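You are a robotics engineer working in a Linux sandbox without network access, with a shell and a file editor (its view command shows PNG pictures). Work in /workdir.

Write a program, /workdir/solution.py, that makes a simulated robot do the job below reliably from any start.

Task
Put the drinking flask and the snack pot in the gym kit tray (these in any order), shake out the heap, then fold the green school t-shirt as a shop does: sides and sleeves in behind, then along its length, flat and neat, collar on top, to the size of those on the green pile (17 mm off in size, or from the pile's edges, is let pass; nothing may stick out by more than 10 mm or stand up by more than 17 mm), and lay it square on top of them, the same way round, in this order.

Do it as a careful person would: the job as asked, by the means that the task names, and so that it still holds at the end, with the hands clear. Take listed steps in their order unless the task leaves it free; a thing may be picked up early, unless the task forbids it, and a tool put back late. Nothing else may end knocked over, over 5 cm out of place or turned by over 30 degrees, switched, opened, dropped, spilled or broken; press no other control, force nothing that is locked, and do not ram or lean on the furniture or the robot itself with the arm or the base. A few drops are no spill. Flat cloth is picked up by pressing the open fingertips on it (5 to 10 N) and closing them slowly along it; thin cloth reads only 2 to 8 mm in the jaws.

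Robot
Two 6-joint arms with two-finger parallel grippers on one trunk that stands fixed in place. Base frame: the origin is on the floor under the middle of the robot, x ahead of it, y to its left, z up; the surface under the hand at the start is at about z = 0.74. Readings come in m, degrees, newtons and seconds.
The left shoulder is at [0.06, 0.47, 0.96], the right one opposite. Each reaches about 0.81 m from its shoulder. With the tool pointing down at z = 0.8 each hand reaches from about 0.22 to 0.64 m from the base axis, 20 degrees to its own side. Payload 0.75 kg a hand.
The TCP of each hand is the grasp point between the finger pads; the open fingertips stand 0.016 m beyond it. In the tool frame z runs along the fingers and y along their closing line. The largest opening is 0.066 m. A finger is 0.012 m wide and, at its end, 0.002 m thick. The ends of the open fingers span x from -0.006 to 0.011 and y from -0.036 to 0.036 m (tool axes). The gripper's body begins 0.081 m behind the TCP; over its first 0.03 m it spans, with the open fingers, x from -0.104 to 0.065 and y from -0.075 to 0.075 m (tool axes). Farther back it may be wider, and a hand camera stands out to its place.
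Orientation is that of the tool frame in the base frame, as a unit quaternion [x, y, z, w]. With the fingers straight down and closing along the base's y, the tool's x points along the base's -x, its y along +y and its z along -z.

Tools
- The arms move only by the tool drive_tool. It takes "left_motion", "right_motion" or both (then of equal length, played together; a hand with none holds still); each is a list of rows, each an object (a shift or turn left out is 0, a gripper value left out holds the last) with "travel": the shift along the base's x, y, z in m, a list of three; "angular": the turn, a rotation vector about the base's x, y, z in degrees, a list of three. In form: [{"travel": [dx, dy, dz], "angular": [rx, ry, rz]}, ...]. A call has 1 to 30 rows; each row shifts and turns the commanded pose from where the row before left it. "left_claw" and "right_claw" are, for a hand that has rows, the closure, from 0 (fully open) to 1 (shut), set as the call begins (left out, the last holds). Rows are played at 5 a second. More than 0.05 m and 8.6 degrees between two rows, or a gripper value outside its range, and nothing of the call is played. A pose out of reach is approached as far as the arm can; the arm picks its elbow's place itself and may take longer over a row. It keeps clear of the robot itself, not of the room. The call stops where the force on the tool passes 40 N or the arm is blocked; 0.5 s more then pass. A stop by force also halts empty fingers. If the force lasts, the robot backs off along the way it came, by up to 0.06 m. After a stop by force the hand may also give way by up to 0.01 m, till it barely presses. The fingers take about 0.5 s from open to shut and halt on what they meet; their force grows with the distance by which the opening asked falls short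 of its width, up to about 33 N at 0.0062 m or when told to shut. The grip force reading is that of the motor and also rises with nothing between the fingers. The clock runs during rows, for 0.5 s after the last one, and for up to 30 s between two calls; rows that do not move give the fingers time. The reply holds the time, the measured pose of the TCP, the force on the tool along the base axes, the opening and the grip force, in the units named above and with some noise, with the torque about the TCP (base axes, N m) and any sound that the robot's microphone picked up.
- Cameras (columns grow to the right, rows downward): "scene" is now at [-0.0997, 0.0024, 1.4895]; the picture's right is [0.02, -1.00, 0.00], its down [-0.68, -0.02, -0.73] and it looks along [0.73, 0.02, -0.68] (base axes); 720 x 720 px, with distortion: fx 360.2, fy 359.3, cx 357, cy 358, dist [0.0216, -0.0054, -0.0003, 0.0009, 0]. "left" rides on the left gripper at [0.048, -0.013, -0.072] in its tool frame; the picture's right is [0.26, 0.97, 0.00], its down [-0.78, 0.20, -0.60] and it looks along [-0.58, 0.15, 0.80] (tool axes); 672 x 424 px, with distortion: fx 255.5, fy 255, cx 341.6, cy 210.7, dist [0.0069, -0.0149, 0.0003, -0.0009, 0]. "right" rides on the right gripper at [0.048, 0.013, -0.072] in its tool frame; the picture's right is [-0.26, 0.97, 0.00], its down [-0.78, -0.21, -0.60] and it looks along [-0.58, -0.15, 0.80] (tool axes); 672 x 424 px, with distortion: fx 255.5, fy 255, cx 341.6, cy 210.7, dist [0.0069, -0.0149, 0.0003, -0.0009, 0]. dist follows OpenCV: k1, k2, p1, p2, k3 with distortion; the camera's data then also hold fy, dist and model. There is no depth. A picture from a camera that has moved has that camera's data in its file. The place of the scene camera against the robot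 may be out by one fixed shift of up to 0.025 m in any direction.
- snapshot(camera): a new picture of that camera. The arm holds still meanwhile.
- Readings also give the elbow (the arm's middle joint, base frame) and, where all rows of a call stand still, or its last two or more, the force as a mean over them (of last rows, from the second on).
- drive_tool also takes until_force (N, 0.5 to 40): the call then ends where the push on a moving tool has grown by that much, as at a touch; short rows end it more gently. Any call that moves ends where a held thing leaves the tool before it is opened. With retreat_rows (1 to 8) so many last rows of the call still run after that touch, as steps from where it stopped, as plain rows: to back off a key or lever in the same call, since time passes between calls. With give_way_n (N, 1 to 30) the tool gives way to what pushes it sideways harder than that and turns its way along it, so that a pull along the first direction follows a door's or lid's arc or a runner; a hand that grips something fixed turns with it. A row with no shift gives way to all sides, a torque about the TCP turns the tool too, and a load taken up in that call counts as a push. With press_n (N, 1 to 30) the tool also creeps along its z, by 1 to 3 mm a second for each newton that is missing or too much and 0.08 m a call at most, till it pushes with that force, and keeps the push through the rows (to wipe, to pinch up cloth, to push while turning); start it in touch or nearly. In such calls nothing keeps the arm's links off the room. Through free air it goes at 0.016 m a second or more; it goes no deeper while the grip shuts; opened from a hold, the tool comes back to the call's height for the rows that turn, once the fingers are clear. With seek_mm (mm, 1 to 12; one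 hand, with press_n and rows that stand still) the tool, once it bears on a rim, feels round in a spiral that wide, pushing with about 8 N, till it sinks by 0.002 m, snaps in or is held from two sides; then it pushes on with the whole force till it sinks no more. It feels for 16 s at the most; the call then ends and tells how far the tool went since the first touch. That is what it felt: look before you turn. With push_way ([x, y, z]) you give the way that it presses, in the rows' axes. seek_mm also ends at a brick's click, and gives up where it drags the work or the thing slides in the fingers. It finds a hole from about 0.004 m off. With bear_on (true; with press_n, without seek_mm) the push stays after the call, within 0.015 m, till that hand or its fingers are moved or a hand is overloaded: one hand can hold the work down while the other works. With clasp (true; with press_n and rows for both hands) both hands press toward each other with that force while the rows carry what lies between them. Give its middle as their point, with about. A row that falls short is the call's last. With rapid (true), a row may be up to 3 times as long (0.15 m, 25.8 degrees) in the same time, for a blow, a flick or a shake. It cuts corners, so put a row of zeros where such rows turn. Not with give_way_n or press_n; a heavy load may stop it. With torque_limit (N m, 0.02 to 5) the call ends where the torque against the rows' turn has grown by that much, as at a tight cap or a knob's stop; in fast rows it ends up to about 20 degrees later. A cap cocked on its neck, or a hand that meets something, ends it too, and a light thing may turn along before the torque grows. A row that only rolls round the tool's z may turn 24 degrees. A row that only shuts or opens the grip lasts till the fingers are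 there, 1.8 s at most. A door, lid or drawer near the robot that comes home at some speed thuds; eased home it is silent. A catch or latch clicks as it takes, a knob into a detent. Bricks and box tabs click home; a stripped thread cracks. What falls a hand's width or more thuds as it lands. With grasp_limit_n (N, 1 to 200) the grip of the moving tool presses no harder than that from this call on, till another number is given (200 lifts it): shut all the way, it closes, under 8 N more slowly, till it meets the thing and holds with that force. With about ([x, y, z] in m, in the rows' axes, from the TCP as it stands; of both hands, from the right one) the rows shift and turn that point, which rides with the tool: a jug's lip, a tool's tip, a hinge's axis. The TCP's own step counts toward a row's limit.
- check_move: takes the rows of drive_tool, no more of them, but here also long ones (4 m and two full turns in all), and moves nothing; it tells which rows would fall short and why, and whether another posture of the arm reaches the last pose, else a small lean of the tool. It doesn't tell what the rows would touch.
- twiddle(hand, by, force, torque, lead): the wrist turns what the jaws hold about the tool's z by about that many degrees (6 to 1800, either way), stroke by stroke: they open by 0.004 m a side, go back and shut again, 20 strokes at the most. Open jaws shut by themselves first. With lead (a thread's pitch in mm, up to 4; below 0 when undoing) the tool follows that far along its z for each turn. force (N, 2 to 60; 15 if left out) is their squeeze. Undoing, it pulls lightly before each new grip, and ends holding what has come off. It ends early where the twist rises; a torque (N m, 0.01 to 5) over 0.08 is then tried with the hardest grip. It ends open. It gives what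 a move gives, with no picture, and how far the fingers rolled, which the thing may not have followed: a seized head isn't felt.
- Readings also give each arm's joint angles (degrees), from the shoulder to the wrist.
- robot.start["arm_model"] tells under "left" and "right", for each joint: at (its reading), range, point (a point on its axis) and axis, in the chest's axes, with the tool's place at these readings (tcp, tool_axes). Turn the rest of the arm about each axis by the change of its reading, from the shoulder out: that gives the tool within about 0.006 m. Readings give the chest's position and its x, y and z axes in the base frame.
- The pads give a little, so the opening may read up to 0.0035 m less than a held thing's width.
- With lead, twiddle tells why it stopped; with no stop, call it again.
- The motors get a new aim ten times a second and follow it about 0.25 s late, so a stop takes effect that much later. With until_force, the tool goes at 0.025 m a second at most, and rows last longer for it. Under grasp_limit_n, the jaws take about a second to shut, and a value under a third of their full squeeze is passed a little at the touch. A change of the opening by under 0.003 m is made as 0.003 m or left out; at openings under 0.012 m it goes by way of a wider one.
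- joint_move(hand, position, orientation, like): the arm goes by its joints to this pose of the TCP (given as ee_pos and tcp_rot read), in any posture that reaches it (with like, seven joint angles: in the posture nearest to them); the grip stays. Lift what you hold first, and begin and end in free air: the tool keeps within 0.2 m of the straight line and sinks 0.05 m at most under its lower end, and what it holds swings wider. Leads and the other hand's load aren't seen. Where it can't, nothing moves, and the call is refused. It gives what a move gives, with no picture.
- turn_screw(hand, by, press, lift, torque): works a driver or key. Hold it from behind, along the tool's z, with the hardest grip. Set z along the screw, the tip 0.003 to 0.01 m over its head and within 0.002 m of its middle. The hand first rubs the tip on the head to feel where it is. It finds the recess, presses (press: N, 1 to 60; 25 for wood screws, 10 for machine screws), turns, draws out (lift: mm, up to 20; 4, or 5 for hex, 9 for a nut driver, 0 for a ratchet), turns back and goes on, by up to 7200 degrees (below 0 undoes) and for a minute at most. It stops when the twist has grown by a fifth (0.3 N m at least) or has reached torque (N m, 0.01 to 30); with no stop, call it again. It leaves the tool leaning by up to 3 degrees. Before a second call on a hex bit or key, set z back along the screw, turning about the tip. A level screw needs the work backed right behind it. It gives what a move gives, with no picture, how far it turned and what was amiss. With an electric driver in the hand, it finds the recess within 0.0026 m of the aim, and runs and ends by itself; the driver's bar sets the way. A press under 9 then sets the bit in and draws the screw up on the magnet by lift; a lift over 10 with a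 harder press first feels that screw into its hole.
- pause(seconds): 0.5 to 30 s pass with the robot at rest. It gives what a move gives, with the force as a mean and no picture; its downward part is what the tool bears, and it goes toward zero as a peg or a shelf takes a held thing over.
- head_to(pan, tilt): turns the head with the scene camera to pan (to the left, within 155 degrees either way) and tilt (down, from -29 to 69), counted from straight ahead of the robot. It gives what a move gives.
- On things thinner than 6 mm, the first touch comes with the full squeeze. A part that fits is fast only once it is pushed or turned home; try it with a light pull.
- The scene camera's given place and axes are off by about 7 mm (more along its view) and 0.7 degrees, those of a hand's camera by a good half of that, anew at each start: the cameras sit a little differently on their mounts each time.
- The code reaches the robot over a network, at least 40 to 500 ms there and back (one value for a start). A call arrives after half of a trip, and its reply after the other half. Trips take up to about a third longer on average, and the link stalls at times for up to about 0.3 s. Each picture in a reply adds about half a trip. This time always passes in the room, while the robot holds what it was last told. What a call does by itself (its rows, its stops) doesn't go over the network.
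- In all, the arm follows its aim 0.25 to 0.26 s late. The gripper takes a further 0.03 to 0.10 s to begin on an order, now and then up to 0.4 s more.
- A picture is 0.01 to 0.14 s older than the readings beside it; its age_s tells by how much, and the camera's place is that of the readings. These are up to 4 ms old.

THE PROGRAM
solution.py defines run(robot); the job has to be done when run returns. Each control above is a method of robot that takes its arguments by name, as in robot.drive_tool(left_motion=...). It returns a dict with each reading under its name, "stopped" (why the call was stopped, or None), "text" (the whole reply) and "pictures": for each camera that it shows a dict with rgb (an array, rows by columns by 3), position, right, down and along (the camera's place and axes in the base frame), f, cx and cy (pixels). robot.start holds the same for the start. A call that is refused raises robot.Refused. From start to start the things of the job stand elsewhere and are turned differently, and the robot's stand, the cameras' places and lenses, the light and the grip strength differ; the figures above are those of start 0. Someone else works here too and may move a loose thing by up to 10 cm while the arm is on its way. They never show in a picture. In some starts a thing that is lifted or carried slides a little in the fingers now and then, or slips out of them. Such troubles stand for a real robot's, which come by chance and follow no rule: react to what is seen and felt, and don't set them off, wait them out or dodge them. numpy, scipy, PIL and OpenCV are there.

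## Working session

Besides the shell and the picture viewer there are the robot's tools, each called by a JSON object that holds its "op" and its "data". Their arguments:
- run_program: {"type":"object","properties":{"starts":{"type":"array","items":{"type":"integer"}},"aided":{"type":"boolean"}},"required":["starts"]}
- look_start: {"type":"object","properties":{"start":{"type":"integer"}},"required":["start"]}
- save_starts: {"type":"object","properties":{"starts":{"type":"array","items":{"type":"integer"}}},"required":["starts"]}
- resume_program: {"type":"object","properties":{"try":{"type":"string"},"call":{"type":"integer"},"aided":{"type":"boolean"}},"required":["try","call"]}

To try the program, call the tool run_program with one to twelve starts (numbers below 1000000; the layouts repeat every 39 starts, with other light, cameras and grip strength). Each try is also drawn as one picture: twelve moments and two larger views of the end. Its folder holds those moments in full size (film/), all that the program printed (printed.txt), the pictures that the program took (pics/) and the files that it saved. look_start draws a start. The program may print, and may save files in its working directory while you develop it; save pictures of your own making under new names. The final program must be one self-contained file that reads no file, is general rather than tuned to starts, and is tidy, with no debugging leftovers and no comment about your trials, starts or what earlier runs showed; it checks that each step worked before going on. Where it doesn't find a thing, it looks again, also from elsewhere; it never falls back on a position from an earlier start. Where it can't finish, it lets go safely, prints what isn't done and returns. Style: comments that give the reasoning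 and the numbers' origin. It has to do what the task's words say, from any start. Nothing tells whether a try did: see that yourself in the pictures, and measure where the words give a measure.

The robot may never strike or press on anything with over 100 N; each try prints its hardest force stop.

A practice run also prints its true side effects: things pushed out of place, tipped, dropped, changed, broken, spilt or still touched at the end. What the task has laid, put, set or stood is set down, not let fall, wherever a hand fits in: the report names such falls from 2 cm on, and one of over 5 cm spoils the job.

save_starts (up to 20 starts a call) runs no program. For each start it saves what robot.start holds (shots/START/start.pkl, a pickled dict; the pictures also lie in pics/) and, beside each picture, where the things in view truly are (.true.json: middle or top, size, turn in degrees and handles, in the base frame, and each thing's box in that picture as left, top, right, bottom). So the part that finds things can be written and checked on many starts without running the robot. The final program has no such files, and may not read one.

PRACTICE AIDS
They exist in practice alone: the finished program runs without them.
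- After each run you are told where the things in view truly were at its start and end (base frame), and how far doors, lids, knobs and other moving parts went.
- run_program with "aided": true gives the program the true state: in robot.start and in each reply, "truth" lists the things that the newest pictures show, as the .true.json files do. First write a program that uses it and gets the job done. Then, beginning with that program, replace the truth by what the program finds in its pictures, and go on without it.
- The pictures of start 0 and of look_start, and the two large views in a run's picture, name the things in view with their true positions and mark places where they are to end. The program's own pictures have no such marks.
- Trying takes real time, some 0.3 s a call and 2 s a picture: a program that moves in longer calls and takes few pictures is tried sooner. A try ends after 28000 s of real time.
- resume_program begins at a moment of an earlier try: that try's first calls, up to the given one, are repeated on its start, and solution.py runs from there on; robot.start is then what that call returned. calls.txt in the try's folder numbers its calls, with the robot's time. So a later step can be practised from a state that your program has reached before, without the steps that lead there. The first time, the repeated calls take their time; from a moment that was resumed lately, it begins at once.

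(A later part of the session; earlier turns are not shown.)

```bash
cd /workdir/dev; cat motion.py camera.py
```

```text
import math

import cv2
import numpy as np
from scipy import ndimage, optimize
from scipy.spatial.transform import Rotation

# ----------------------------------------------------------------------------------------------
# The arms
# ----------------------------------------------------------------------------------------------
HANDS = ("left", "right")
SIDE = {"left": 1.0, "right": -1.0}
OTHER = {"left": "right", "right": "left"}
SHOULDER = {hand: np.array([0.06, 0.47 * SIDE[hand], 0.96]) for hand in HANDS}
UPPER_ARM, FOREARM, WRIST_TO_TCP = 0.3059, 0.300, 0.200     # link lengths from arm_model
TCP_TO_TIP = 0.016
TABLE = 0.74
UP = np.array([0.0, 0.0, 1.0])
FINGERS_DOWN = Rotation.from_quat([0, 1, 0, 0])


class Trouble(Exception):
    """A step went wrong in a way that its caller has to deal with."""


def unit(v):
    return np.asarray(v, float) / max(np.linalg.norm(v), 1e-9)


def way(degrees):
    return np.array([math.cos(math.radians(degrees)), math.sin(math.radians(degrees))])


def bearing(v):
    return math.degrees(math.atan2(v[1], v[0]))


def wrap(degrees, period=360.0):
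    return (degrees + period / 2) % period - period / 2


def at(xy, height):
    """The point so high above the table."""
    return np.array([xy[0], xy[1], TABLE + height])


def leaning(lean, towards):
    """The turn that swings hanging fingers by `lean` degrees towards that bearing."""
    return Rotation.from_rotvec([*(way(towards - 90) * lean), 0], degrees=True)


def tool(yaw=0.0, lean=0.0, towards=None):
    """Fingers down, closing across the bearing `yaw`, then leant (by default towards `yaw`)."""
    return (leaning(lean, yaw if towards is None else towards)
            * Rotation.from_euler("z", yaw, degrees=True) * FINGERS_DOWN)


def yaw_of(turn):
    return bearing(turn.apply((0, 1, 0))) - 90


def outwards(hand, point):
    return bearing(np.asarray(point)[:2] - SHOULDER[hand][:2])


def posture(hand, tip, turn):
    """Inverse kinematics: the wrist's distance from the shoulder, then the angles of the shoulder and
    of the wrist's three joints."""
    wrist = tip - turn.apply(UP) * (WRIST_TO_TCP + TCP_TO_TIP) - SHOULDER[hand]
    span = np.clip(np.linalg.norm(wrist), 0.1, UPPER_ARM + FOREARM - 0.001)
    rise = math.atan2(math.hypot(wrist[0], wrist[1]), wrist[2])
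    upper = rise - math.acos((UPPER_ARM ** 2 + span ** 2 - FOREARM ** 2) / (2 * UPPER_ARM * span))
    fore = rise + math.acos((FOREARM ** 2 + span ** 2 - UPPER_ARM ** 2) / (2 * FOREARM * span))
    axes = (Rotation.from_euler("ZY", [math.atan2(wrist[1], wrist[0]), fore]).inv() * turn).as_matrix()
    roll, spin = bearing(axes[:2, 2]), bearing((-axes[2, 0], axes[2, 1]))
    # The upper arm stands 11.3 degrees ahead of the shoulder's reading.
    return span, math.degrees(upper) - 11.3, roll, bearing((axes[2, 2], math.hypot(*axes[:2, 2]))), spin


def reachable(hand, tip, turn):
    """Keeps off the joints' ends (70, 126 and 175 degrees) and the two singular postures. Close to full
    stretch, 0.606 m, the joints' friction reads as tens of newtons at the tool."""
    span, shoulder, roll, pitch, spin = posture(hand, tip, turn)
    return 0.2 < span < 0.588 and shoulder < 69 and 14 < pitch < 122 and abs(roll) < 130 and abs(spin) < 168


def within_reach(hand, tip, turn):
    """`turn`, leant from or to the shoulder by as little as lets the arm get there; else None."""
    towards = outwards(hand, tip)
    for lean in sorted(range(-40, 111, 2), key=abs):
        if reachable(hand, tip, leaning(lean, towards) * turn):
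            short = lean - 2 * np.sign(lean)
            while abs(lean - short) > 0.3:
                middle = (short + lean) / 2
                if reachable(hand, tip, leaning(middle, towards) * turn):
                    lean = middle
                else:
                    short = middle
            return leaning(lean, towards) * turn
    return None


def blend(first, second, share):
    return Rotation.from_rotvec((second * first.inv()).as_rotvec() * share) * first


class Arms:
    """Moves the fingertips through way points. A way point is (tip, turn); None keeps either."""

    def __init__(self, robot):
        self.robot = robot
        self.reply = robot.start if "left_ee_pos" in robot.start else robot.pause(seconds=0.5)
        self.aim, self.wish = {}, {}
        self.offset = {hand: np.zeros(3) for hand in HANDS}     # from the readings to the truth
        for hand in HANDS:
            self.take_over(hand)

    def take_over(self, hand):
        """After a stop the robot's commanded pose is the measured one."""
        self.aim[hand] = (self.tip(hand), self.turn(hand))
        self.wish[hand] = self.turn(hand)

    def turn(self, hand):
        return Rotation.from_quat(self.reply[hand + "_tcp_rot"])

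    def tip(self, hand):
        return self.reply[hand + "_ee_pos"] + self.offset[hand] + self.turn(hand).apply(UP) * TCP_TO_TIP

    def opening(self, hand):
        return self.reply[hand + "_width"]

    def plan(self, paths, speed, rows, rapid):
        """The poses of all rows, five a second; the hands pass their way points together."""
        factor = 3 if rapid else 1
        longest, widest = min(speed * 0.2, 0.046 * factor), 8.4 * factor
        poses = {hand: [self.aim[hand]] for hand in paths}
        wish = {hand: self.wish[hand] for hand in paths}
        for leg in range(max(map(len, paths.values()))):
            ends = {}
            for hand, path in paths.items():
                tip, turn = path[leg] if leg < len(path) else (None, None)
                ends[hand] = (poses[hand][-1][0] if tip is None else np.asarray(tip, float),
                              wish[hand] if turn is None else turn)
            count = max(rows[leg] if leg < len(rows) else 1, *(
                math.ceil(np.linalg.norm(ends[hand][0] - poses[hand][-1][0]) / longest - 1e-6)
                for hand in paths))
            while True:
                steps = {hand: self.leg(hand, poses[hand][-1][0], wish[hand], *ends[hand], count)
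                         for hand in paths}
                sharpest = max(math.degrees((b[1] * a[1].inv()).magnitude()) for hand in paths
                               for a, b in zip([poses[hand][-1]] + steps[hand], steps[hand]))
                if sharpest <= widest:
                    break
                count = math.ceil(count * min(sharpest / widest, 30) + 0.01)
                if count > 120:
                    raise Trouble("no smooth way for the wrist")
            for hand in paths:
                poses[hand] += steps[hand]
                wish[hand] = ends[hand][1]
        return poses, wish

    def leg(self, hand, tip, turn, end_tip, end_turn, count):
        steps = []
        for share in np.arange(1, count + 1) / count:
            point = tip + (end_tip - tip) * share
            pose = within_reach(hand, point, blend(turn, end_turn, share))
            if pose is None:
                raise Trouble(f"the {hand} hand cannot reach {np.round(point, 3)}")
            steps.append((point, pose))
        return steps

    def move(self, paths, speed=0.23, rows=(), claw=None, **options):
        """Plays the paths ({hand: way points}); `rows` are the least rows for each leg.
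        Returns why the robot stopped short, or None."""
        poses, wish = self.plan(paths, speed, rows, options.get("rapid", False))
        motions = {}
        for hand in paths:
            tcp = [tip - turn.apply(UP) * TCP_TO_TIP for tip, turn in poses[hand]]
            turns = [turn for _, turn in poses[hand]]
            motions[hand] = [
                {"travel": (tcp[i + 1] - tcp[i]).tolist(),
                 "angular": (turns[i + 1] * turns[i].inv()).as_rotvec(degrees=True).tolist()}
                for i in range(len(tcp) - 1)]
            closure = claw.get(hand) if isinstance(claw, dict) else claw
            if closure is not None:
                options[hand + "_claw"] = closure
        for first in range(0, len(motions[hand]), 30):
            try:
                self.reply = self.robot.drive_tool(
                    **{hand + "_motion": motions[hand][first:first + 30] for hand in paths}, **options)
            except self.robot.Refused as refusal:
                raise Trouble(f"a move was refused: {refusal}") from refusal
            stop = self.reply["stopped"] or ("out of reach" if "out of reach" in self.reply["text"] else None)
            if stop:
                for hand in paths:
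                    self.take_over(hand)
                return stop
        for hand in paths:
            self.aim[hand], self.wish[hand] = poses[hand][-1], wish[hand]
        return None

    def picture(self, camera):
        return self.robot.snapshot(camera=camera)["pictures"][camera]


# ----------------------------------------------------------------------------------------------
# The cameras
# ----------------------------------------------------------------------------------------------
class View:
    """A picture with its camera. `fix` corrects the camera's place (m) and its aim (rad)."""

    def __init__(self, picture, fix=(0.0,) * 6):
        self.picture = picture
        self.rgb = picture["rgb"]
        self.place = np.array(picture["position"], float) + fix[:3]
        given = Rotation.from_matrix(np.array([picture[key] for key in ("right", "down", "along")]).T)
        self.axes = (Rotation.from_rotvec(fix[3:]) * given).as_matrix()
        self.focal = np.array([picture["f"], picture.get("fy", picture["f"])])
        self.centre = np.array([picture["cx"], picture["cy"]])
        self.dist = np.array(picture.get("dist", np.zeros(5)), float)

    def pixel(self, points):
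        local = (np.asarray(points, float) - self.place) @ self.axes
        depth = np.maximum(local[..., 2], 1e-3)
        x, y = local[..., 0] / depth, local[..., 1] / depth
        k1, k2, p1, p2, k3 = self.dist
        square = np.minimum(x * x + y * y, 3.0)     # the lens model holds inside the picture only
        radial = 1 + square * (k1 + square * (k2 + square * k3))
        return np.stack([x * radial + 2 * p1 * x * y + p2 * (square + 2 * x * x),
                         y * radial + 2 * p2 * x * y + p1 * (square + 2 * y * y)], -1) * self.focal + self.centre

    def ray(self, pixels):
        flat = ((np.asarray(pixels, float) - self.centre) / self.focal).reshape(-1, 1, 2)
        flat = cv2.undistortPoints(flat, np.eye(3), self.dist).reshape(-1, 2)
        return (np.c_[flat, np.ones(len(flat))] @ self.axes.T).reshape(*np.shape(pixels)[:-1], 3)

    def on_plane(self, pixels, height):
        """x and y of what these pixels show, if it is so high above the table."""
        rays = self.ray(pixels)
        return self.place[:2] + rays[..., :2] * (TABLE + height - self.place[2]) / rays[..., 2:]

    def sample(self, image, points):
        pixels = self.pixel(points).astype(np.float32)
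        return cv2.remap(image, pixels[..., 0], pixels[..., 1], cv2.INTER_LINEAR)


def finger_fit(view, tip, turn, opening, side, shifts):
    """How well one open finger, a dark wedge against the table, fits at each shift in the picture."""
    def darkness(along, beyond):
        along, beyond = np.broadcast_arrays(np.atleast_1d(along), beyond)
        points = tip + turn.apply(np.c_[np.full(along.size, FINGER_EDGE), side * (opening / 2 + beyond), along])
        spots = view.pixel(points)[None] + shifts[:, None]
        return ndimage.map_coordinates(dark, [spots[..., 1], spots[..., 0]], order=1).mean(1)

    grey = cv2.cvtColor(view.rgb, cv2.COLOR_RGB2GRAY).astype(np.float32)
    column, row = np.round(view.pixel(tip)).astype(int)
    bright = np.percentile(grey[max(row - 30, 0):row + 30, max(column - 40, 0):column + 40], 70)
    dark = np.clip((0.85 - grey / bright) / 0.65, 0, 1)
    back = np.linspace(0.002, 0.022, 6)
    beside = darkness(-back[:4], -0.006) + darkness(-back[:3], 0.010 + 0.6 * back[:3])
    return darkness(-back, 0.001 + 0.2 * back) - beside / 3 - darkness(0.005, np.array([-0.002, 0.001, 0.004])) / 2


FINGER_EDGE = 0.006     # tool x of the finger's edge that faces the head: half its width


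def square(reach, step):
    steps = np.arange(-reach, reach + step / 2, step)
    return np.stack(np.meshgrid(steps, steps), -1).reshape(-1, 2)


def see_fingertips(shots):
    """For each shot (hand, view, tip, turn, opening) that shows both fingers: the hand, the point
    between their ends and its pixel. All are off by about the same shift, that of the camera."""
    shifts = square(30, 1.0)                        # 25 mm, 7 mm and 0.7 degrees, with room to spare
    fits = [ndimage.maximum_filter(finger_fit(*shot[1:], side, shifts).reshape(61, 61), 5)
            for shot in shots for side in (1, -1)]
    shifts = shifts[np.argmax(ndimage.gaussian_filter(sum(fits), 1))] + square(5, 0.25)
    found = []
    for hand, view, tip, turn, opening in shots:
        fits = np.array([finger_fit(view, tip, turn, opening, side, shifts) for side in (1, -1)])
        if fits.max(1).min() > 0.35:
            point = tip + turn.apply((FINGER_EDGE, 0, 0))
            found.append((hand, point, view.pixel(point) + shifts[fits.argmax(1)].mean(0)))
    return found


def finger_gap_offset(view, tip, turn):
    """How far to one side a hand's camera sees the gap between its open fingers, black against the table."""
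    across, edges = np.arange(0, 0.065, 0.0005), []
    for side in (1, -1):
        line = tip + turn.apply(np.c_[0 * across - FINGER_EDGE, across * side, 0 * across - 0.016])
        bright = ndimage.grey_closing(view.sample(view.rgb, line[None])[0].max(1), 11)     # without thin shadows
        edges.append(across[np.argmax(bright < 0.4 * np.median(bright[:40]))])
    return (edges[0] - edges[1]) / 2


def fit_camera(picture, sightings):
    """The correction of the head camera, and of each arm's readings, that puts the fingertips where
    they were seen. Also gives by how many pixels each sighting is missed."""
    hands, points, pixels = (np.array(part) for part in zip(*sightings))
    likely = np.array([0.016] * 3 + [math.radians(0.7)] * 3 + [0.004] * 4)

    def misses(fix):
        offsets = np.where((hands == "left")[:, None], [*fix[6:8], 0], [*fix[8:], 0])
        return View(picture, fix[:6]).pixel(points + offsets) - pixels

    fix = optimize.least_squares(lambda fix: np.r_[misses(fix).ravel(), fix / likely * 0.7], np.zeros(10),
                                 x_scale=likely, loss="soft_l1", f_scale=1.5).x
    return fix[:6], {"left": np.r_[fix[6:8], 0], "right": np.r_[fix[8:], 0]}, np.linalg.norm(misses(fix), axis=1)
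```

```bash
cd /workdir/dev; cat cloth.py handle.py
```

```text
# ----------------------------------------------------------------------------------------------
# Seeing the shirt
# ----------------------------------------------------------------------------------------------
CELL = 0.002
PLAN = np.stack(np.meshgrid(np.arange(0.19, 0.93, CELL), np.arange(-0.46, 0.52, CELL), indexing="ij"), -1)


def from_plan(cells):
    return PLAN[0, 0] + np.asarray(cells, float) * CELL


def to_plan(points):
    return (np.asarray(points, float) - PLAN[0, 0]) / CELL


def resampled(ring, step):
    """Evenly spaced points round a closed outline."""
    ring = np.vstack([ring, ring[:1]])
    run = np.r_[0, np.cumsum(np.linalg.norm(np.diff(ring, axis=0), axis=1))]
    return np.stack([np.interp(np.arange(0, run[-1], step), run, part) for part in ring.T], -1)


# The flat shirt, measured in the head's picture: (up from the hem, to the left of the middle line).
# Hem corner, armpit, the sleeve's two corners, shoulder and the neck's point.
HALF = np.array([(0, 0.154), (0.24, 0.158), (0.232, 0.198), (0.322, 0.255), (0.376, 0.147), (0.42, 0.051)])
SHIRT_LONG = HALF[-1, 0]
EDGE = resampled(np.vstack([HALF, (0.40, 0), HALF[::-1] * (1, -1)]), 0.004)
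# The corners that it is handled by, each with a point 3 cm in along the corner's bisector.
CORNERS = {(name, side): np.array([tip, tip + 0.03 * way(inwards)]) * (1, side) for side in (1, -1)
           for name, tip, inwards in (("hem", HALF[0], -45), ("sleeve", HALF[3], -105))}


def printed(green, rgb):
    """The yellow sun and the white letters: holes in the green that hold far more red than it does."""
    cloth = green > 0.5
    red = rgb[..., 0].astype(float)
    return ndimage.binary_fill_holes(cloth) & ~cloth & (red > min(2 * np.median(np.r_[red[cloth], 0]) + 20, 235))


class Cloth:
    """The shirt as the head sees it, drawn from straight above as if it were `height` thick."""

    def __init__(self, view, balance, pile, height, on_pile=False):
        """The pile is blanked out; with `on_pile`, all but the pile and 10 cm around it."""
        ground, margin = np.dstack([PLAN, np.full(PLAN.shape[:2], TABLE + height)]), 0.2 if on_pile else 0.02
        hull = cv2.convexHull(view.pixel(placed(box(PILE_LONG + margin, PILE_WIDE + margin, 0, PILE_TALL), pile)).astype(np.int32))
        green = likeness(view, balance, *GREEN)
        green *= cv2.fillConvexPoly(np.zeros_like(green), hull, 1) == on_pile
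        self.view, green = view, view.sample(green, ground)
        self.mask = ndimage.binary_fill_holes(largest_part(green > 0.5))
        self.area = self.mask.sum() * CELL ** 2
        if self.area < 0.008:
            raise Trouble("the shirt is not to be seen")
        self.points = PLAN[self.mask]
        self.outside = (ndimage.distance_transform_edt(~self.mask) - ndimage.distance_transform_edt(self.mask)) * CELL
        self.middle = self.points.mean(0)
        self.print = PLAN[printed(green, view.sample(view.rgb, ground)) & self.mask]
        outline = max(cv2.findContours(self.mask.astype(np.uint8), cv2.RETR_EXTERNAL, cv2.CHAIN_APPROX_NONE)[0], key=len)
        self.outline = resampled(ndimage.gaussian_filter1d(from_plan(outline[:, 0, ::-1]), 1.5, axis=0, mode="wrap"), CELL)

    def inwards(self, point, radius=0.04):
        """From a point of the outline into the cloth."""
        return unit(self.points[np.linalg.norm(self.points - point, axis=1) < radius].mean(0) - point)

    def corners(self, radius=0.04):
        """The outline's points where the cloth fills under 140 degrees of a circle round them."""
        disc = cv2.getStructuringElement(cv2.MORPH_ELLIPSE, (2 * round(radius / CELL) + 1,) * 2).astype(np.float32)
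        filled = cv2.filter2D(self.mask.astype(np.float32), -1, disc / disc.sum())
        angles = 360 * ndimage.map_coordinates(filled, to_plan(self.outline).T, order=1)
        sharpest = (angles == ndimage.minimum_filter1d(angles, 31, mode="wrap")) & (angles < 140)
        return self.outline[sharpest], angles[sharpest]

    def tips(self, point):
        """The outline's points that lie farther from `point` than their neighbours, farthest first."""
        far = np.linalg.norm(self.outline - point, axis=1)
        peaks = np.flatnonzero(far == ndimage.maximum_filter1d(far, 41, mode="wrap"))
        return self.outline[peaks[np.argsort(-far[peaks])]]

    def corner_near(self, tip, inner):
        """The outline's corner that is expected at `tip`, pointing away from `inner`; or None."""
        near = self.outline[np.linalg.norm(self.outline - tip, axis=1) < 0.035]
        return near[np.argmax(near @ (tip - inner))] if len(near) else None

    def pose_from_grips(self, left, right):
        """Laid down from two grips, the shirt lies doubled along the line between them. The pair of
        points on its edge that best explains the outline tells which part lies where. Returns
        the pose of the part that reaches farthest towards the robot, and the mean misfit."""
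        span, across = np.linalg.norm(left - right), unit(left - right)
        bins = np.arange(0.07, span - 0.04, 0.01)

        def free_edge(points, start, line):
            edge = np.zeros(len(bins) + 1)
            np.maximum.at(edge, np.digitize((points - start) @ line, bins), np.abs(beside(points, start, line)))
            return edge[1:-1]

        def misfit(pair):
            line = unit(pair[0] - pair[1])
            gaps = free_edge(EDGE, pair.mean(0) - line * span / 2, line) - seen
            # The crease may have rolled by some 2 cm either way.
            return np.minimum(np.abs(gaps - np.clip(np.median(gaps), -0.02, 0.03)), 0.03).mean()

        seen = free_edge(self.points, right, across)
        grips = np.array([point + unit((0.22, 0) - point) * 0.018 for point in EDGE[::2]])
        pairs = [np.array([first, second]) for first in grips[grips[:, 1] >= 0] for second in grips
                 if -0.025 < np.linalg.norm(first - second) - min(span, 0.48) < 0.05]
        pair = min(pairs, key=misfit)
        error, depths = misfit(pair), beside(EDGE, pair[1], unit(pair[0] - pair[1]))
        if depths.max() > -depths.min():
            pair = pair * (1, -1)
        yaw = bearing(across) - bearing(pair[0] - pair[1])
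        pose = np.r_[(left + right) / 2 - turned(pair.mean(0), yaw), yaw]
        return self.fit(pose, EDGE[beside(on_shirt(pose, EDGE), right, across) < -0.06]), error

    def gaps(self, points):
        """How far these points lie outside the cloth."""
        return ndimage.map_coordinates(self.outside, to_plan(points).T, order=1, mode="nearest")

    def fit(self, pose, edge=EDGE):
        """The pose near this one that lays these points of the flat shirt's edge on the outline."""
        for scale in (0.02, 0.005):
            pose = pose + optimize.least_squares(lambda step: self.gaps(on_shirt(pose + step, edge)), np.zeros(3),
                                                 loss="cauchy", f_scale=scale, x_scale=(0.01, 0.01, 3)).x
        return pose

    def nearest(self, point):
        return self.outline[np.argmin(np.linalg.norm(self.outline - point, axis=1))]

    def sides(self, pose, stations):
        """How far the cloth reaches to the right and left of the pose's line, at each station along it."""
        along, aside = in_shirt(pose, self.points).T
        bands = [aside[np.abs(along - station) < 0.012] for station in stations]
        return np.array([(band.min(), band.max()) if len(band) else (0, 0) for band in bands]) + (-CELL / 2, CELL / 2)

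    def rear(self, pose):
        """Where along the pose's line the cloth begins. A corner that stands up seems to lie farther off,
        so the middle one of five measures counts."""
        along, aside = in_shirt(pose, self.points).T
        return np.median([np.min(along[np.abs(aside - band) < 0.01], initial=along.mean())
                          for band in np.linspace(-0.06, 0.06, 5)]) - CELL / 2

    def oblong(self, yaw):
        """The shirt with its sides folded in, its collar roughly towards `yaw`: the pose of the middle of
        its straight end, its length, and its widths from that end to the collar."""
        pose = np.r_[self.middle, yaw]
        for _ in range(3):
            first, last = self.rear(pose), np.percentile(in_shirt(pose, self.points)[:, 0], 99.9)
            stations = np.linspace(first + 0.04, last - 0.04, 7)
            sides = self.sides(pose, stations)
            slope, aside = np.polyfit(stations - first, sides.mean(1), 1)
            pose = np.r_[on_shirt(pose, (first, aside)), pose[2] + math.degrees(slope)]
        return pose, last - first, sides[:, 1] - sides[:, 0]

    def bulge(self, pose, length):
        """By how much anything sticks out of the straight line along either side, short of the shoulders."""
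        stations = np.linspace(0.03, length - 0.035, 12)
        sides = self.sides(pose, stations) * (-1, 1)
        return np.max((sides - np.c_[stations, np.ones(12)] @ np.polyfit(stations, sides, 1))[:-2])


def beside(points, start, line):
    """How far the points lie to the right of this line."""
    return (points - start) @ (line[1], -line[0])


def on_shirt(pose, points):
    """Where points of the flat shirt lie; its pose is the middle of the hem and the collar's bearing."""
    return pose[:2] + np.asarray(points) @ np.array([way(pose[2]), way(pose[2] + 90)])


def in_shirt(pose, points):
    return (np.asarray(points)[..., :2] - pose[:2]) @ np.array([way(pose[2]), way(pose[2] + 90)]).T


def from_other_end(pose, length):
    return np.r_[on_shirt(pose, (length, 0)), wrap(pose[2] + 180)]


def see_shirt(bench, height=0.005):
    return Cloth(bench.look(), bench.balance, bench.pile, height)


def see_sun(view, balance, near, height):
    """The middle of the sun on the chest, within 4 cm of `near`; or None. Strong light bleaches its yellow,
    so it is known as a disc, 52 mm across, that holds more red than the cloth beside and beyond it."""
    def patch(reach):
        ahead, aside = np.arange(-0.024 - reach, 0.0365 + reach, 0.001), np.arange(-0.036 - reach, 0.0365 + reach, 0.001)
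        return np.stack(np.meshgrid(ahead, aside, indexing="ij"), -1)

    disc, around = ramp(-np.linalg.norm(patch(0), axis=2), -0.028, -0.024), patch(0.04) + near
    ground = np.dstack([around, np.full(around.shape[:2], TABLE + height)])
    red = view.sample(view.rgb, ground)[..., 0].astype(np.float32)
    cloth = view.sample(likeness(view, balance, *GREEN), ground) > 0.5
    if not cloth.any():
        return None
    # A dark gripper in the way must count neither as sun nor as cloth.
    red[~cloth] = np.maximum(red[~cloth], (np.median(red[cloth]) + np.percentile(red, 99)) / 2)
    fits = cv2.matchTemplate(red, disc.astype(np.float32), cv2.TM_CCOEFF_NORMED)
    log('  sun', round(float(fits.max()), 2))  #dbg
    if fits.max() < 0.65:       # in full view it fits by 0.9, half hidden by 0.75
        return None
    return near - 0.04 + np.array(np.unravel_index(fits.argmax(), fits.shape)) * 0.001


def see_pile(bench, height):
    """The top of the pile, if it is so high, and the pose of its print: the sun's middle, and the
    bearing square to the letters. That tells of the top shirt alone, where the outline mixes them all."""
    top = Cloth(bench.look(), bench.balance, bench.pile, height, on_pile=True)
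    sun = None
    if len(top.print) > 400:        # of 1450 cells
        sun = see_sun(top.view, bench.balance, top.print.mean(0) + way(bench.pile[2]) * 0.033, height)
    if sun is None:
        raise Trouble("no print shows on top of the pile")
    # They fill 100 by 47 mm, 54 mm below the sun. Glare on the cloth passes for print, but is not that shape.
    letters = top.print[(np.linalg.norm(top.print - sun, axis=1) > 0.032)
                        & (np.linalg.norm(top.print - sun + way(bench.pile[2]) * 0.054, axis=1) < 0.062)]
    if len(letters) < 200:
        raise Trouble("the letters on top of the pile are hidden")
    spreads, axes = np.linalg.eigh(np.cov(letters.T))
    return top, np.r_[sun, wrap(bearing(axes[:, 0]), 180) if spreads[1] > 2.5 * spreads[0] else bench.pile[2]]


# ----------------------------------------------------------------------------------------------
# Handling cloth
# ----------------------------------------------------------------------------------------------
NEAR_EDGE = 0.25        # nearer than this, an upright gripper would meet the robot's own platform
PINCH_REACH = 0.70      # from the shoulder; farther out the fingers lean too much for a firm pinch
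HOLDS, FIRM = 0.0008, 0.0015    # empty jaws read 0, a pinch of front and back together 1.9 mm or more
BOTH_HEMS = 0.003               # gathered, the two hems read 3.4 mm or more, and one alone about 2.5
PINCH, INSET = 0.04, 0.016      # the opening for a pinch, and how far in from the edge its middle lies
ASIDE = {"left": (0.33, 0.36), "right": (0.33, -0.32)}      # from here the hands hide none of the shirt
WIDEST = 0.495          # between two grips: the shirt's diagonal, less what the fingers take
# The hands' stations (x, height) that hang the shirt up, and that lay it with its lower end near or far.
HANG = (0.42, 0.46)
LAY_NEAR = [(0.26, 0.42), (0.28, 0.32), (0.37, 0.18), (0.49, 0.07), (0.605, 0.012)]
LAY_FAR = [(0.63, 0.42), (0.61, 0.32), (0.52, 0.18), (0.40, 0.07), (0.28, 0.012)]


def in_reach(hand, xy):
    return xy[0] > NEAR_EDGE and np.linalg.norm(xy - SHOULDER[hand][:2]) < PINCH_REACH


def pinch_turn(hand, xy, yaw):
    """The tool's turn for a pinch: both fingertips level, closing as nearly across `yaw` as the
    reach allows."""
    out = outwards(hand, xy)
    options = [(abs(wrap(out + aside - yaw, 180)) + 0.2 * abs(aside) + lean + 2 * max(lean - 30, 0), out + aside, lean)
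               for aside in range(-90, 91, 6) for lean in range(0, 51, 2)]
    for _, yaw, lean in sorted(options):
        if xy[0] > NEAR_EDGE + 0.002 * lean * way(yaw)[0]:
            turn = tool(yaw, lean)
            if all(reachable(hand, at(xy, height), turn) for height in (-0.01, 0.02)):
                return turn
    raise Trouble("the cloth is out of reach")


def press_on(bench, poses, opening, floor, force):
    """Presses the open fingertips on the cloth. poses: {hand: (xy, turn)}."""
    bench.go({hand: [(at(bench.aim[hand][0], max(bench.aim[hand][0][2] - TABLE, 0.07)), None),
                     (at(xy, floor + 0.09), turn), (at(xy, floor + 0.03), None)] for hand, (xy, turn) in poses.items()},
             claw=closure(opening))
    # The tips touch at a reading up to 7 mm off the table's height, so the last bit goes by feel.
    bench.move({hand: [(at(xy, floor + 0.008) - bench.lag(hand), None)] for hand, (xy, _) in poses.items()}, speed=0.06)
    bench.press(poses, force, rows=5)


def shut(bench, hands, rows=3):
    """Returns the hands that then hold cloth."""
    for attempt in range(3):
        bench.grip(hands, 0, rows)
        if all(bench.opening(hand) < 0.02 for hand in hands):
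            break
    return [hand for hand in holding(bench, hands) if bench.opening(hand) > FIRM]


def take_hold(bench, grips, opening=PINCH, thick=None):
    """Pinches the cloth's edge. grips: {hand: (point on the edge, way inwards, the tool's turn or just its
    yaw)}. A wider opening takes a deeper bite. A hand that gets too little tries again: wider, harder and
    farther in. The hand `thick` bites deeper, and once more if it seems to have missed the lower layer."""
    for attempt in range(3):
        poses = {}
        for hand, (point, inwards, turn) in grips.items():
            spot = point + inwards * (INSET + (opening - PINCH) / 3 + 0.006 * attempt + 0.004 * (hand == thick))
            poses[hand] = (spot, turn if isinstance(turn, Rotation) else pinch_turn(hand, spot, turn))
        press_on(bench, poses, opening + 0.005 * attempt, 0, 5.5 + attempt)
        got = [hand for hand in shut(bench, grips, rows=6) if attempt or hand != thick or bench.opening(hand) > BOTH_HEMS]
        grips = {hand: grip for hand, grip in grips.items() if hand not in got}
        if not grips:
            return
        log('MISSED', list(grips))  #dbg
        bench.move({hand: [(bench.tip(hand) + UP * 0.02, None)] for hand in grips})     # pressed down, fingers jam
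        let_go(bench, grips)
    raise Trouble("the fingers get no hold of the cloth")


def tip_grip(cloth, point):
    inwards = cloth.inwards(point)
    return point, inwards, bearing(inwards)


def holding(bench, hands=HANDS):
    return [hand for hand in hands if HOLDS < bench.opening(hand) < 0.025]


def carry(bench, paths, **options):
    """A move at whose end all its hands must still hold the cloth."""
    bench.go(paths, **options)
    if len(holding(bench, paths)) < len(paths):
        raise Trouble("the shirt has slipped from the fingers")


def let_go(bench, hands, opening=0.03):
    for attempt in range(4):            # a gripper may start late
        hands = [hand for hand in hands if bench.opening(hand) < opening - 0.004]
        if hands:
            bench.grip(hands, opening + 0.001 * attempt, rows=3)


def wipe_off(bench, ways, ends, rise=0.02):
    """The fingers open a little and leave sideways, which lays down the cloth that stood between them."""
    let_go(bench, HANDS, 0.016)
    bench.go({hand: [(bench.aim[hand][0] + np.r_[ways[hand] * 0.025, height], None) for height in (rise, 0.08)] + [ends[hand]]
              for hand in HANDS})


def aloft(hand, xy, height, yaw=None):
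    """A way point whose tool leans outwards the more the higher and farther it is, which keeps the
    wrist bent by some 35 degrees and the elbow well short of straight."""
    lean = 115 * height + 120 * max(np.linalg.norm(xy - SHOULDER[hand][:2]) - 0.52, 0)
    return at(xy, height), tool(outwards(hand, xy) if yaw is None else yaw, lean, outwards(hand, xy))


def abreast(ys, stations, yaws=None):
    """Paths through the stations (x, height) that keep each hand at its y."""
    return {hand: [aloft(hand, (x, ys[hand]), height, yaws and yaws[hand]) for x, height in stations] for hand in HANDS}


def lift(bench, paths):
    carry(bench, {hand: [(bench.aim[hand][0] + UP * 0.09, None)] + path for hand, path in paths.items()})


def shake(bench, ends, times=1):
    """Jerks the hanging shirt down and up again, to the way points {hand: end}."""
    carry(bench, {hand: [(tip - UP * 0.1, turn), (None, None), (tip, None), (None, None)] * times
                  for hand, (tip, turn) in ends.items()}, speed=0.7, rapid=True)


def see_hanging(bench):
    """How far the middle of the cloth's upper edge hangs below the hands, and whether its print shows."""
    view, right = bench.look(), bench.tip("right")
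    green = likeness(view, bench.balance, *GREEN)

    def sheet(shares, drops):
        share, drop = np.meshgrid(shares, drops)
        return right + (bench.tip("left") - right) * share[..., None] - UP * drop[..., None]

    cloth = ndimage.uniform_filter(view.sample(green, sheet(np.linspace(0.3, 0.7, 50), np.arange(0, 0.22, 0.005))), 5) > 0.55
    whole = sheet(np.linspace(-0.1, 1.1, 200), np.arange(-0.05, 0.4, 0.002))
    marks = printed(view.sample(green, whole), view.sample(view.rgb, whole)).sum()      # 1100 or more, or next to none
    log('  marks', marks)  #dbg
    return np.percentile(cloth.argmax(0), 70) * 0.005, marks > 400


def hang_taut(bench, right_y, yaws=None):
    """Both hands lift the shirt and shake it out. The pull is far too small to be felt, so they part
    by the slack that the sag of its upper edge shows. Returns the y of each hand, and whether the
    shirt's front faces the robot."""
    ys = {"right": right_y, "left": right_y + bench.span() + 0.01}
    lift(bench, abreast(ys, [HANG], yaws))
    for attempt in range(4):
        shake(bench, {hand: path[0] for hand, path in abreast(ys, [HANG], yaws).items()})
        (sag, facing), span = see_hanging(bench), ys["left"] - right_y
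        log('SAG', round(sag, 3), 'span', round(span, 3))  #dbg
        if sag < 0.018 or span > WIDEST - 0.005:
            break
        ys["left"] += min(2.4 * sag ** 2 / span + 0.005, 0.06, WIDEST - span)     # a sagging rope's slack
    return ys, facing


def spread(bench, paths):
    """Swings the hanging shirt out, so that its lower end lands first, and draws it flat."""
    try:
        carry(bench, paths, speed=0.7, rows=[2, 2, 2, 3, 4], rapid=True)
    except Trouble:     # the swing itself can read as 40 N and stop the arms; a lost hold fails here again
        carry(bench, {hand: path[-1:] for hand, path in paths.items()})
```

```bash
cd /workdir/dev; cat unfold.py fold.py
```

```text
# ----------------------------------------------------------------------------------------------
# Shaking out the heap
# ----------------------------------------------------------------------------------------------
PACKET_WIDE, PACKET_LONG = 0.189, 0.229     # the shirts on the pile
FOLD_LINE = (0.077, 0.100)      # from the middle line to the pinches for a side fold, at hem and shoulder
BY_EDGE = (0.135, 0.135)        # the same for pinches just inside the hem's corner and the shoulder's seam


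def draw_out(bench):
    """The left hand lifts the shirt, shakes it and draws it across the table. What trails is the
    point farthest from the grip, so a corner of the hem or the end of a sleeve."""
    # The way is 0.1 m longer than the shirt, which pulls out a tip that has landed tucked under.
    start, end = np.array([0.28, -0.09]), np.array([0.62, 0.39])

    def over(share, height):
        return aloft("left", start + (end - start) * share, height)

    lift(bench, {"left": [over(0.2, 0.56)]})
    shake(bench, {"left": over(0.2, 0.56)}, times=2)
    carry(bench, {"left": [over(0, 0.53), over(0.15, 0.42), over(0.6, 0.14), over(1, 0.025)]}, speed=0.3)


def loose_ends(cloth):
    """The heap's corners that the left hand reaches, those that stick out farthest first."""
    # On its far side the heap's outline is that of its top, with bare table at the seeming place.
    corners = [point for point in cloth.corners(0.03)[0] if cloth.inwards(point)[0] > -0.6]
    corners.sort(key=lambda point: -np.linalg.norm(point - cloth.middle))
    return [point for point in corners + [cloth.nearest(SHOULDER["left"][:2])] if in_reach("left", point)]


def take_both_ends(bench, cloth, tips):
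    """The left hand draws the shirt out by the first of these tips, and the right one takes what trails."""
    # From a corner, the shirt trails by 0.48 m, or by down to 0.38 m if its end stays curled.
    for enough in (0.375, 0.34, 0.32, 0.30):
        tips = [point for point in tips if in_reach("left", point)]
        if not tips:
            raise Trouble("the shirt is out of reach")
        log('ONE', np.round(tips[0], 3))  #dbg
        take_hold(bench, {"left": tip_grip(cloth, tips[0])})
        draw_out(bench)
        cloth = see_shirt(bench)
        tips = cloth.tips(bench.spot("left"))
        lengths = np.linalg.norm(tips - bench.spot("left"), axis=1)
        log('strip', np.round(tips[:3], 3).tolist(), np.round(lengths[:3], 3))  #dbg
        ends = [point for point in tips[lengths > enough] if in_reach("right", point)]
        if ends:
            return take_hold(bench, {"right": tip_grip(cloth, ends[0])})
        let_go(bench, ["left"])
    raise Trouble("the heap does not come apart")


def lay_by_ends(bench):
    """Held by two points, the shirt is shaken and laid away from the robot, so that what hung lowest
    lies where both hands reach it."""
    paths = abreast(hang_taut(bench, -0.14)[0], LAY_NEAR)
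    paths["left"][-1][0][1] -= 0.025    # slack, or it would spring away when one hand lets go
    spread(bench, paths)


def better_grip(bench, cloth):
    """Which hand is to take which part of the shirt next, and by what grip; None if the outline makes
    no sense. Held by its diagonal, the shirt lies doubled, and the shoulder above the held hem corner
    sticks out. Held by both sleeves, it lies open with the hem towards the robot."""
    left, right = bench.spot("left"), bench.spot("right")
    pose, misfit = cloth.pose_from_grips(left, right)
    held = dict(zip(HANDS, in_shirt(pose, [left, right])))
    log('found', round(misfit, 4), np.round(pose, 3), np.round(in_shirt(pose, [left, right]), 3).tolist())  #dbg
    low, high = sorted(HANDS, key=lambda hand: held[hand][0])
    if held[low][0] < 0.09:
        side = np.sign(held[low][1])
        hand, part, tip = high, "shoulder", on_shirt(pose, (0.382, BY_EDGE[1] * side))
        point, inwards = cloth.nearest(tip), unit(bench.spot(low) - tip)
        # If the other half reaches over the new line between the hands, it may stay hung over it.
        line = unit(held[high] - held[low])
        shoulder, hem = (abs(wrap(bearing(spot - held[low]) - bearing(line)))
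                         for spot in (in_shirt(pose, tip), CORNERS["hem", -side][0]))
        log('clear', round(shoulder - hem))  #dbg
        safe = shoulder > hem - 18      # degrees; the fit is good to 10, and a corner of 4 cm slips off
    else:
        tip, inner = on_shirt(pose, CORNERS["hem", np.sign(held["left"][1])])
        hand, part, point, inwards = "left", "hem", cloth.corner_near(tip, inner), unit(inner - tip)
        safe = point is not None and held[low][0] > 0.2
    if misfit > 0.011 or not safe or np.linalg.norm(point - tip) > 0.035 or not in_reach(hand, point):
        return None
    return hand, part, (point, inwards, bearing(inwards))


def fresh_ends(cloth, left, right):
    """Whatever the hands hold, what hung below them are true corners to start from. Drawn out by the hem,
    the shirt may keep its sleeves tucked in time after time, so those far from the last start go first."""
    corners = [point for point in cloth.corners(0.03)[0] if point[0] < min(left[0], right[0]) - 0.12]
    corners.sort(key=lambda point: -np.linalg.norm(point - left - (0.15, 0)))
    return corners + list(cloth.tips((left + right) / 2 + (0.3, 0)))


def shake_out(bench):
    """Ends with the shirt held along one side. Returns the hand at the hem and the one at the shoulder."""
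    cloth = see_shirt(bench, 0.012)
    take_both_ends(bench, cloth, loose_ends(cloth))
    for attempt in range(10):
        lay_by_ends(bench)
        cloth = see_shirt(bench)
        better = better_grip(bench, cloth)
        if better is None:
            ends = fresh_ends(cloth, bench.spot("left"), bench.spot("right"))
            log('AGAIN')  #dbg
            let_go(bench, HANDS)
            bench.park(["right"])
            take_both_ends(bench, cloth, ends)
            continue
        hand, part, grip = better
        log('NEXT', hand, part, np.round(grip[0], 3))  #dbg
        let_go(bench, [hand])
        take_hold(bench, {hand: grip})
        if part == "shoulder":
            return OTHER[hand], hand
    raise Trouble("the shirt does not fall open")




# ----------------------------------------------------------------------------------------------
# Folding
# ----------------------------------------------------------------------------------------------
# The shirt lies across the table, its collar at either hand.
# The widths wanted, from hem to collar. The hem must not show beside the chest, which spreads by 1 cm.
TAPER = np.linspace(PACKET_WIDE - 0.023, PACKET_WIDE - 0.011, 7)
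STRIP_AT = np.array([0.462, 0.03])      # the middle of the strip, once it lies straight ahead
SLIDE = 3               # newtons: enough to take the cloth along, which slides on the table as a whole


def lay_by_side(bench, collar_hand):
    """Held at hem and shoulder, the shirt hangs with what lies beyond the grips folded over. It is laid
    towards the robot, as its lower end sticks out the way the fingers lean and would else land in a pleat.
    The face that the robot sees lands underneath. Returns whether that is the front."""
    swing = 90 - bearing(bench.spot("left") - bench.spot("right"))      # the fingers turn with the fold
    out = {"right": outwards("right", (0.45, -0.095)), "left": outwards("left", (0.45, 0.26))}
    yaws = {hand: out[hand] + np.clip(wrap(yaw_of(bench.wish[hand]) + swing - out[hand]), -100, 100) for hand in HANDS}
    ys, facing = hang_taut(bench, -0.095, yaws)
    paths = abreast(ys, LAY_FAR, yaws)
    for hand in HANDS:
        paths[hand][-1][0][1] -= SIDE[hand] * 0.004
    if collar_hand == "right":      # laid askew, the far sleeve comes within its reach
        for (tip, _), shift in zip(paths["left"][2:], (0.02, 0.045, 0.06)):
            tip[:2] += (shift, -shift / 12)
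    spread(bench, paths)
    return facing


def open_corners(cloth, pose, side):
    """The grips for the hem's corner and the sleeve's tip on that side; None unless both lie flat. They are
    0.337 m apart then, and 4 cm less if the hem is bunched."""
    grips = []
    for part in ("hem", "sleeve"):
        tip, inner = on_shirt(pose, CORNERS[part, side])
        corner = cloth.corner_near(tip, inner)
        if corner is None:
            return None
        log('SIDE2', np.round(in_shirt(pose, corner), 3))  #dbg
        grips.append((corner, unit(inner - tip), pose[2]))
    return grips if np.linalg.norm(grips[0][0] - grips[1][0]) > 0.31 else None


def first_side(bench, hem_hand, collar_hand):
    """Each time it is taken by its far side and laid again, the shirt turns over. Lifted face up by a fold
    line, it lets that side and its sleeve drop behind it, and ends face down with them on top. Returns its
    pose, its open side, the grips there, and how far the crease is from the middle line at hem and sleeve."""
    side, held = -SIDE[collar_hand], BY_EDGE
    for attempt in range(5):        # each pinch twists front against back a little, so more would not help
        face_down = lay_by_side(bench, collar_hand)
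        hem, yaw = bench.spot(hem_hand), bearing(bench.spot(collar_hand) - bench.spot(hem_hand))
        wipe_off(bench, dict.fromkeys(HANDS, way(180)), {hand: aloft(hand, ASIDE[hand], 0.15) for hand in HANDS})
        cloth, edge = see_shirt(bench), EDGE[EDGE[:, 1] * side > -0.06]
        pose = cloth.fit(np.r_[hem + turned((-0.015, held[0] * side), yaw), yaw], edge)
        astray = np.mean(np.abs(cloth.gaps(on_shirt(pose, edge))) > 0.012)
        crease = (cloth.sides(pose, np.linspace(0.03, 0.36, 7)) * -side).max(1)
        log('FLAT', face_down, np.round(pose, 3).tolist(), 'astray', round(astray, 2), 'crease', np.round(crease, 3), 'print', len(cloth.print))  #dbg
        # The second side makes up for this one's error, but the collar has to stay near the middle.
        if face_down and astray < 0.3 and np.all(np.abs(crease - TAPER / 2) < np.linspace(0.024, 0.018, 7)):
            corners = open_corners(cloth, pose, side)
            if corners:
                return pose, side, dict(zip((hem_hand, collar_hand), corners)), (crease[0], np.median(crease[4:]))
        if face_down and attempt > 2:
            break
        held, grips = BY_EDGE if face_down else FOLD_LINE, {}
        for hand, end, aside, sense in zip((hem_hand, collar_hand), (0.0, 0.39), held, (1, -1)):
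            inwards, steps = way(pose[2]) * sense, np.arange(-0.04, 0.045, 0.001)
            line = on_shirt(pose, (end, aside * side)) + steps[:, None] * inwards
            first = np.argmax(cloth.gaps(line) < 0)
            log('  edge', round(steps[first], 3))  #dbg
            if astray > 0.45 or abs(steps[first]) > 0.03:
                raise Trouble("the shirt does not lie flat")
            grips[hand] = (line[first], inwards, bearing(inwards))
        if face_down:
            take_hold(bench, grips)
        else:       # away from the side seam, nothing joins the lower hem to the upper one
            take_hold(bench, grips, 0.05, thick=hem_hand)
    raise Trouble("the first side does not fold")


def second_side(bench, pose, side, grips, creases):
    """Turns the open side over by the hem's corner and the sleeve's tip. The fingers close across the
    fold, so that the cloth has only to bend at their ends, not to twist."""
    out = way(pose[2] + 90) * side
    take_hold(bench, grips)
    paths = {}
    for hand, crease, wide in zip(grips, creases, TAPER[[0, -1]]):
        # Shutting, the inner finger has drawn the whole shirt after it by half the opening.
        start = bench.spot(hand)
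        reach = (start - pose[:2]) @ out - (wide - crease) - PINCH / 2
        paths[hand] = [(at(start - out * 2 * reach * share, rise * reach + above), None) for share, rise, above in
                       ((0.15, 0.45, 0.025), (0.5, 0.75, 0.025), (0.85, 0.4, 0.016), (1, 0, 0.012))]
    carry(bench, paths, speed=0.13, rows=[2, 3, 3, 2])
    wipe_off(bench, dict.fromkeys(HANDS, -out), {hand: (PARK[hand], tool(-30 * SIDE[hand])) for hand in HANDS})


def see_strip(bench, yaw):
    cloth = see_shirt(bench, 0.008)
    pose, length, widths = cloth.oblong(yaw)
    log('STRIP', np.round(pose, 3), round(length, 3), np.round(widths, 3))  #dbg
    if abs(length - SHIRT_LONG) > 0.04 or np.abs(widths - TAPER).max() > 0.03:
        raise Trouble("the sides are not folded in neatly")
    return cloth, pose, length


def slide_strip(bench, pose, sense):
    """The shut fingers press on the strip and slide it round by the side `sense`, till it lies straight
    ahead with the collar towards the robot."""
    start, turn = on_shirt(pose, (SHIRT_LONG / 2, 0)), wrap(180 - pose[2]) * 1.05       # soft arms give some back

    def hands_at(share, heights):
        # Going ahead first and aside last, its corners stay on the table and off the board.
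        ahead, aside = math.sin(share * math.pi / 2), 1 - math.cos(share * math.pi / 2)
        middle, yaw = start + (STRIP_AT - start) * (ahead, aside), pose[2] + turn * share
        spots = {hand: middle + way(yaw) * (0.028 + 0.112 * sense * SIDE[hand]) for hand in HANDS}
        return {hand: (at(spots[hand], heights[hand]),
                       tool(yaw - 135 * sense - 50 * SIDE[hand], 10, outwards(hand, spots[hand]))) for hand in HANDS}

    above, low = (hands_at(0, dict.fromkeys(HANDS, height)) for height in (0.1, 0.04))
    bench.go({hand: [above[hand], low[hand]] for hand in HANDS}, claw=1)
    bench.move({hand: [(at(low[hand][0], 0.012) - bench.lag(hand), None)] for hand in HANDS}, speed=0.06)
    bench.press(HANDS, SLIDE, rows=8)
    steps = [hands_at(share, {hand: bench.aim[hand][0][2] - TABLE for hand in HANDS}) for share in np.arange(1, 7) / 6]
    bench.go({hand: [step[hand] for step in steps] for hand in HANDS}, speed=0.09, press_n=SLIDE, push_way=[0, 0, -1])
    bench.go({hand: [(bench.aim[hand][0] + UP * 0.09, None), (at((0.38, 0.03 + 0.25 * SIDE[hand]), 0.15), tool(-70 * SIDE[hand], 15))]
              for hand in HANDS}, claw=closure(PINCH))


def corner_turn(hand, yaw, lean, swing=135):
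    """The tool's turn at a near corner of cloth that stretches away towards `yaw`. It closes along the
    corner's bisector and leans in from the side, which keeps the two grippers' bodies apart. `swing`
    runs down to 40 degrees as the cloth is turned over."""
    return tool(yaw - swing * SIDE[hand], lean, yaw - max(swing * 2 / 3, 38) * SIDE[hand])


def corner_grips(cloth, frame, ahead):
    """For the near corners, which lie so far ahead in `frame`. The outer finger starts on the table beyond
    the corner, so that it gathers all layers."""
    sides = cloth.sides(frame, [ahead + 0.03])[0, ::-1]
    return {hand: (on_shirt(frame, (ahead, side)), way(frame[2] - 45 * SIDE[hand]), corner_turn(hand, frame[2], 13))
            for hand, side in zip(HANDS, sides)}


def turn_strip(bench, collar_hand):
    """Both hands reach both of its ends only if it lies straight ahead. Returns its pose and the grips
    for its shoulders."""
    cloth, pose, length = see_strip(bench, 90 * SIDE[collar_hand])
    for near_hand in (collar_hand, "right", "right"):       # for a second go, its far end is nearer to the left one
        slide_strip(bench, pose, SIDE[near_hand])
        cloth, pose, length = see_strip(bench, 180)
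        grips = corner_grips(cloth, from_other_end(pose, length), 0.021)    # the shoulders slope by that much
        if (abs(wrap(pose[2] - 180)) < 9 and abs(pose[1] - STRIP_AT[1]) < 0.03
                and all(in_reach(hand, point + inwards * INSET) for hand, (point, inwards, _) in grips.items())):
            return pose, grips
    raise Trouble("the shirt does not slide into place")


def fold_length(bench, pose, grips):
    """The shoulders go over onto the hem, which leaves the chest on top and all else under it."""
    take_hold(bench, grips, 0.056)
    yaw, half = wrap(pose[2] - 180), np.linalg.norm(grips["left"][0] - grips["right"][0]) / 2 - 0.015

    def follow(frame, stations, speed, **options):
        """Stations are (ahead, height, lean, swing)."""
        carry(bench, {hand: [(at(on_shirt(frame, (ahead, half * SIDE[hand])), height), corner_turn(hand, yaw, lean, swing))
                             for ahead, height, lean, swing in stations] for hand in HANDS}, speed=speed, **options)

    # Drawn towards the robot first, the strip lies taut. The higher the hands, the nearer its hem comes,
    # till the right one, whose wrist is bent the more, reaches past it.
    held = np.r_[(bench.spot("left") + bench.spot("right")) / 2, yaw]
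    follow(held, [(0, 0.02, 18, 135)], 0.1)
    for height in (0.1, 0.14, 0.18):
        follow(held, [(min(0.255 - held[0], 0), height, 20 + 100 * height, 128)], 0.1)
        cloth = see_shirt(bench, 0.008)
        drawn = cloth.rear(pose)
        hem = np.r_[on_shirt(pose, (drawn, cloth.sides(pose, drawn + np.array([0.03, 0.06])).mean())), yaw]
        log('HEM', np.round(hem, 3), 'half', round(half, 3))  #dbg
        if np.linalg.norm(on_shirt(hem, (0.03, -half)) - SHOULDER["right"][:2]) < 0.725:
            break
    # Rolled over low and briskly, the sleeves have neither room nor time to swing out from under the chest.
    # The roll pushes the hem on by 2 cm, and the chest is to be the longer half by 6 cm, of which the neck
    # and the cloth beyond the grips make up 4.
    follow(hem, [(-0.3, (height + 0.1) / 2, 35, 115), (-0.2, 0.095, 40, 95), (-0.1, 0.09, 46, 70), (-0.022, 0.08, 46, 52),
                 (0.018, 0.05, 46, 42), (0.037, 0.025, 46, 38)], 0.5, rapid=True)
    # Those 4 cm less, the crease should be 0.189 m from the grips. Drawn on, it follows by a third of the way.
    short = 0.189 - in_shirt(hem, (bench.spot("left") + bench.spot("right")) / 2)[0] + see_shirt(bench, 0.012).rear(hem)
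    log('SHORT', round(short, 4))  #dbg
    if 0.003 < short < 0.03:
        follow(hem, [(0.037 + min(short * 1.5, 0.02), 0.025, 46, 38)], 0.1)
    wipe_off(bench, {hand: way(yaw + 40 * SIDE[hand]) for hand in HANDS},
             {hand: (PARK[hand], tool(-20 * SIDE[hand])) for hand in HANDS}, rise=0.008)
```

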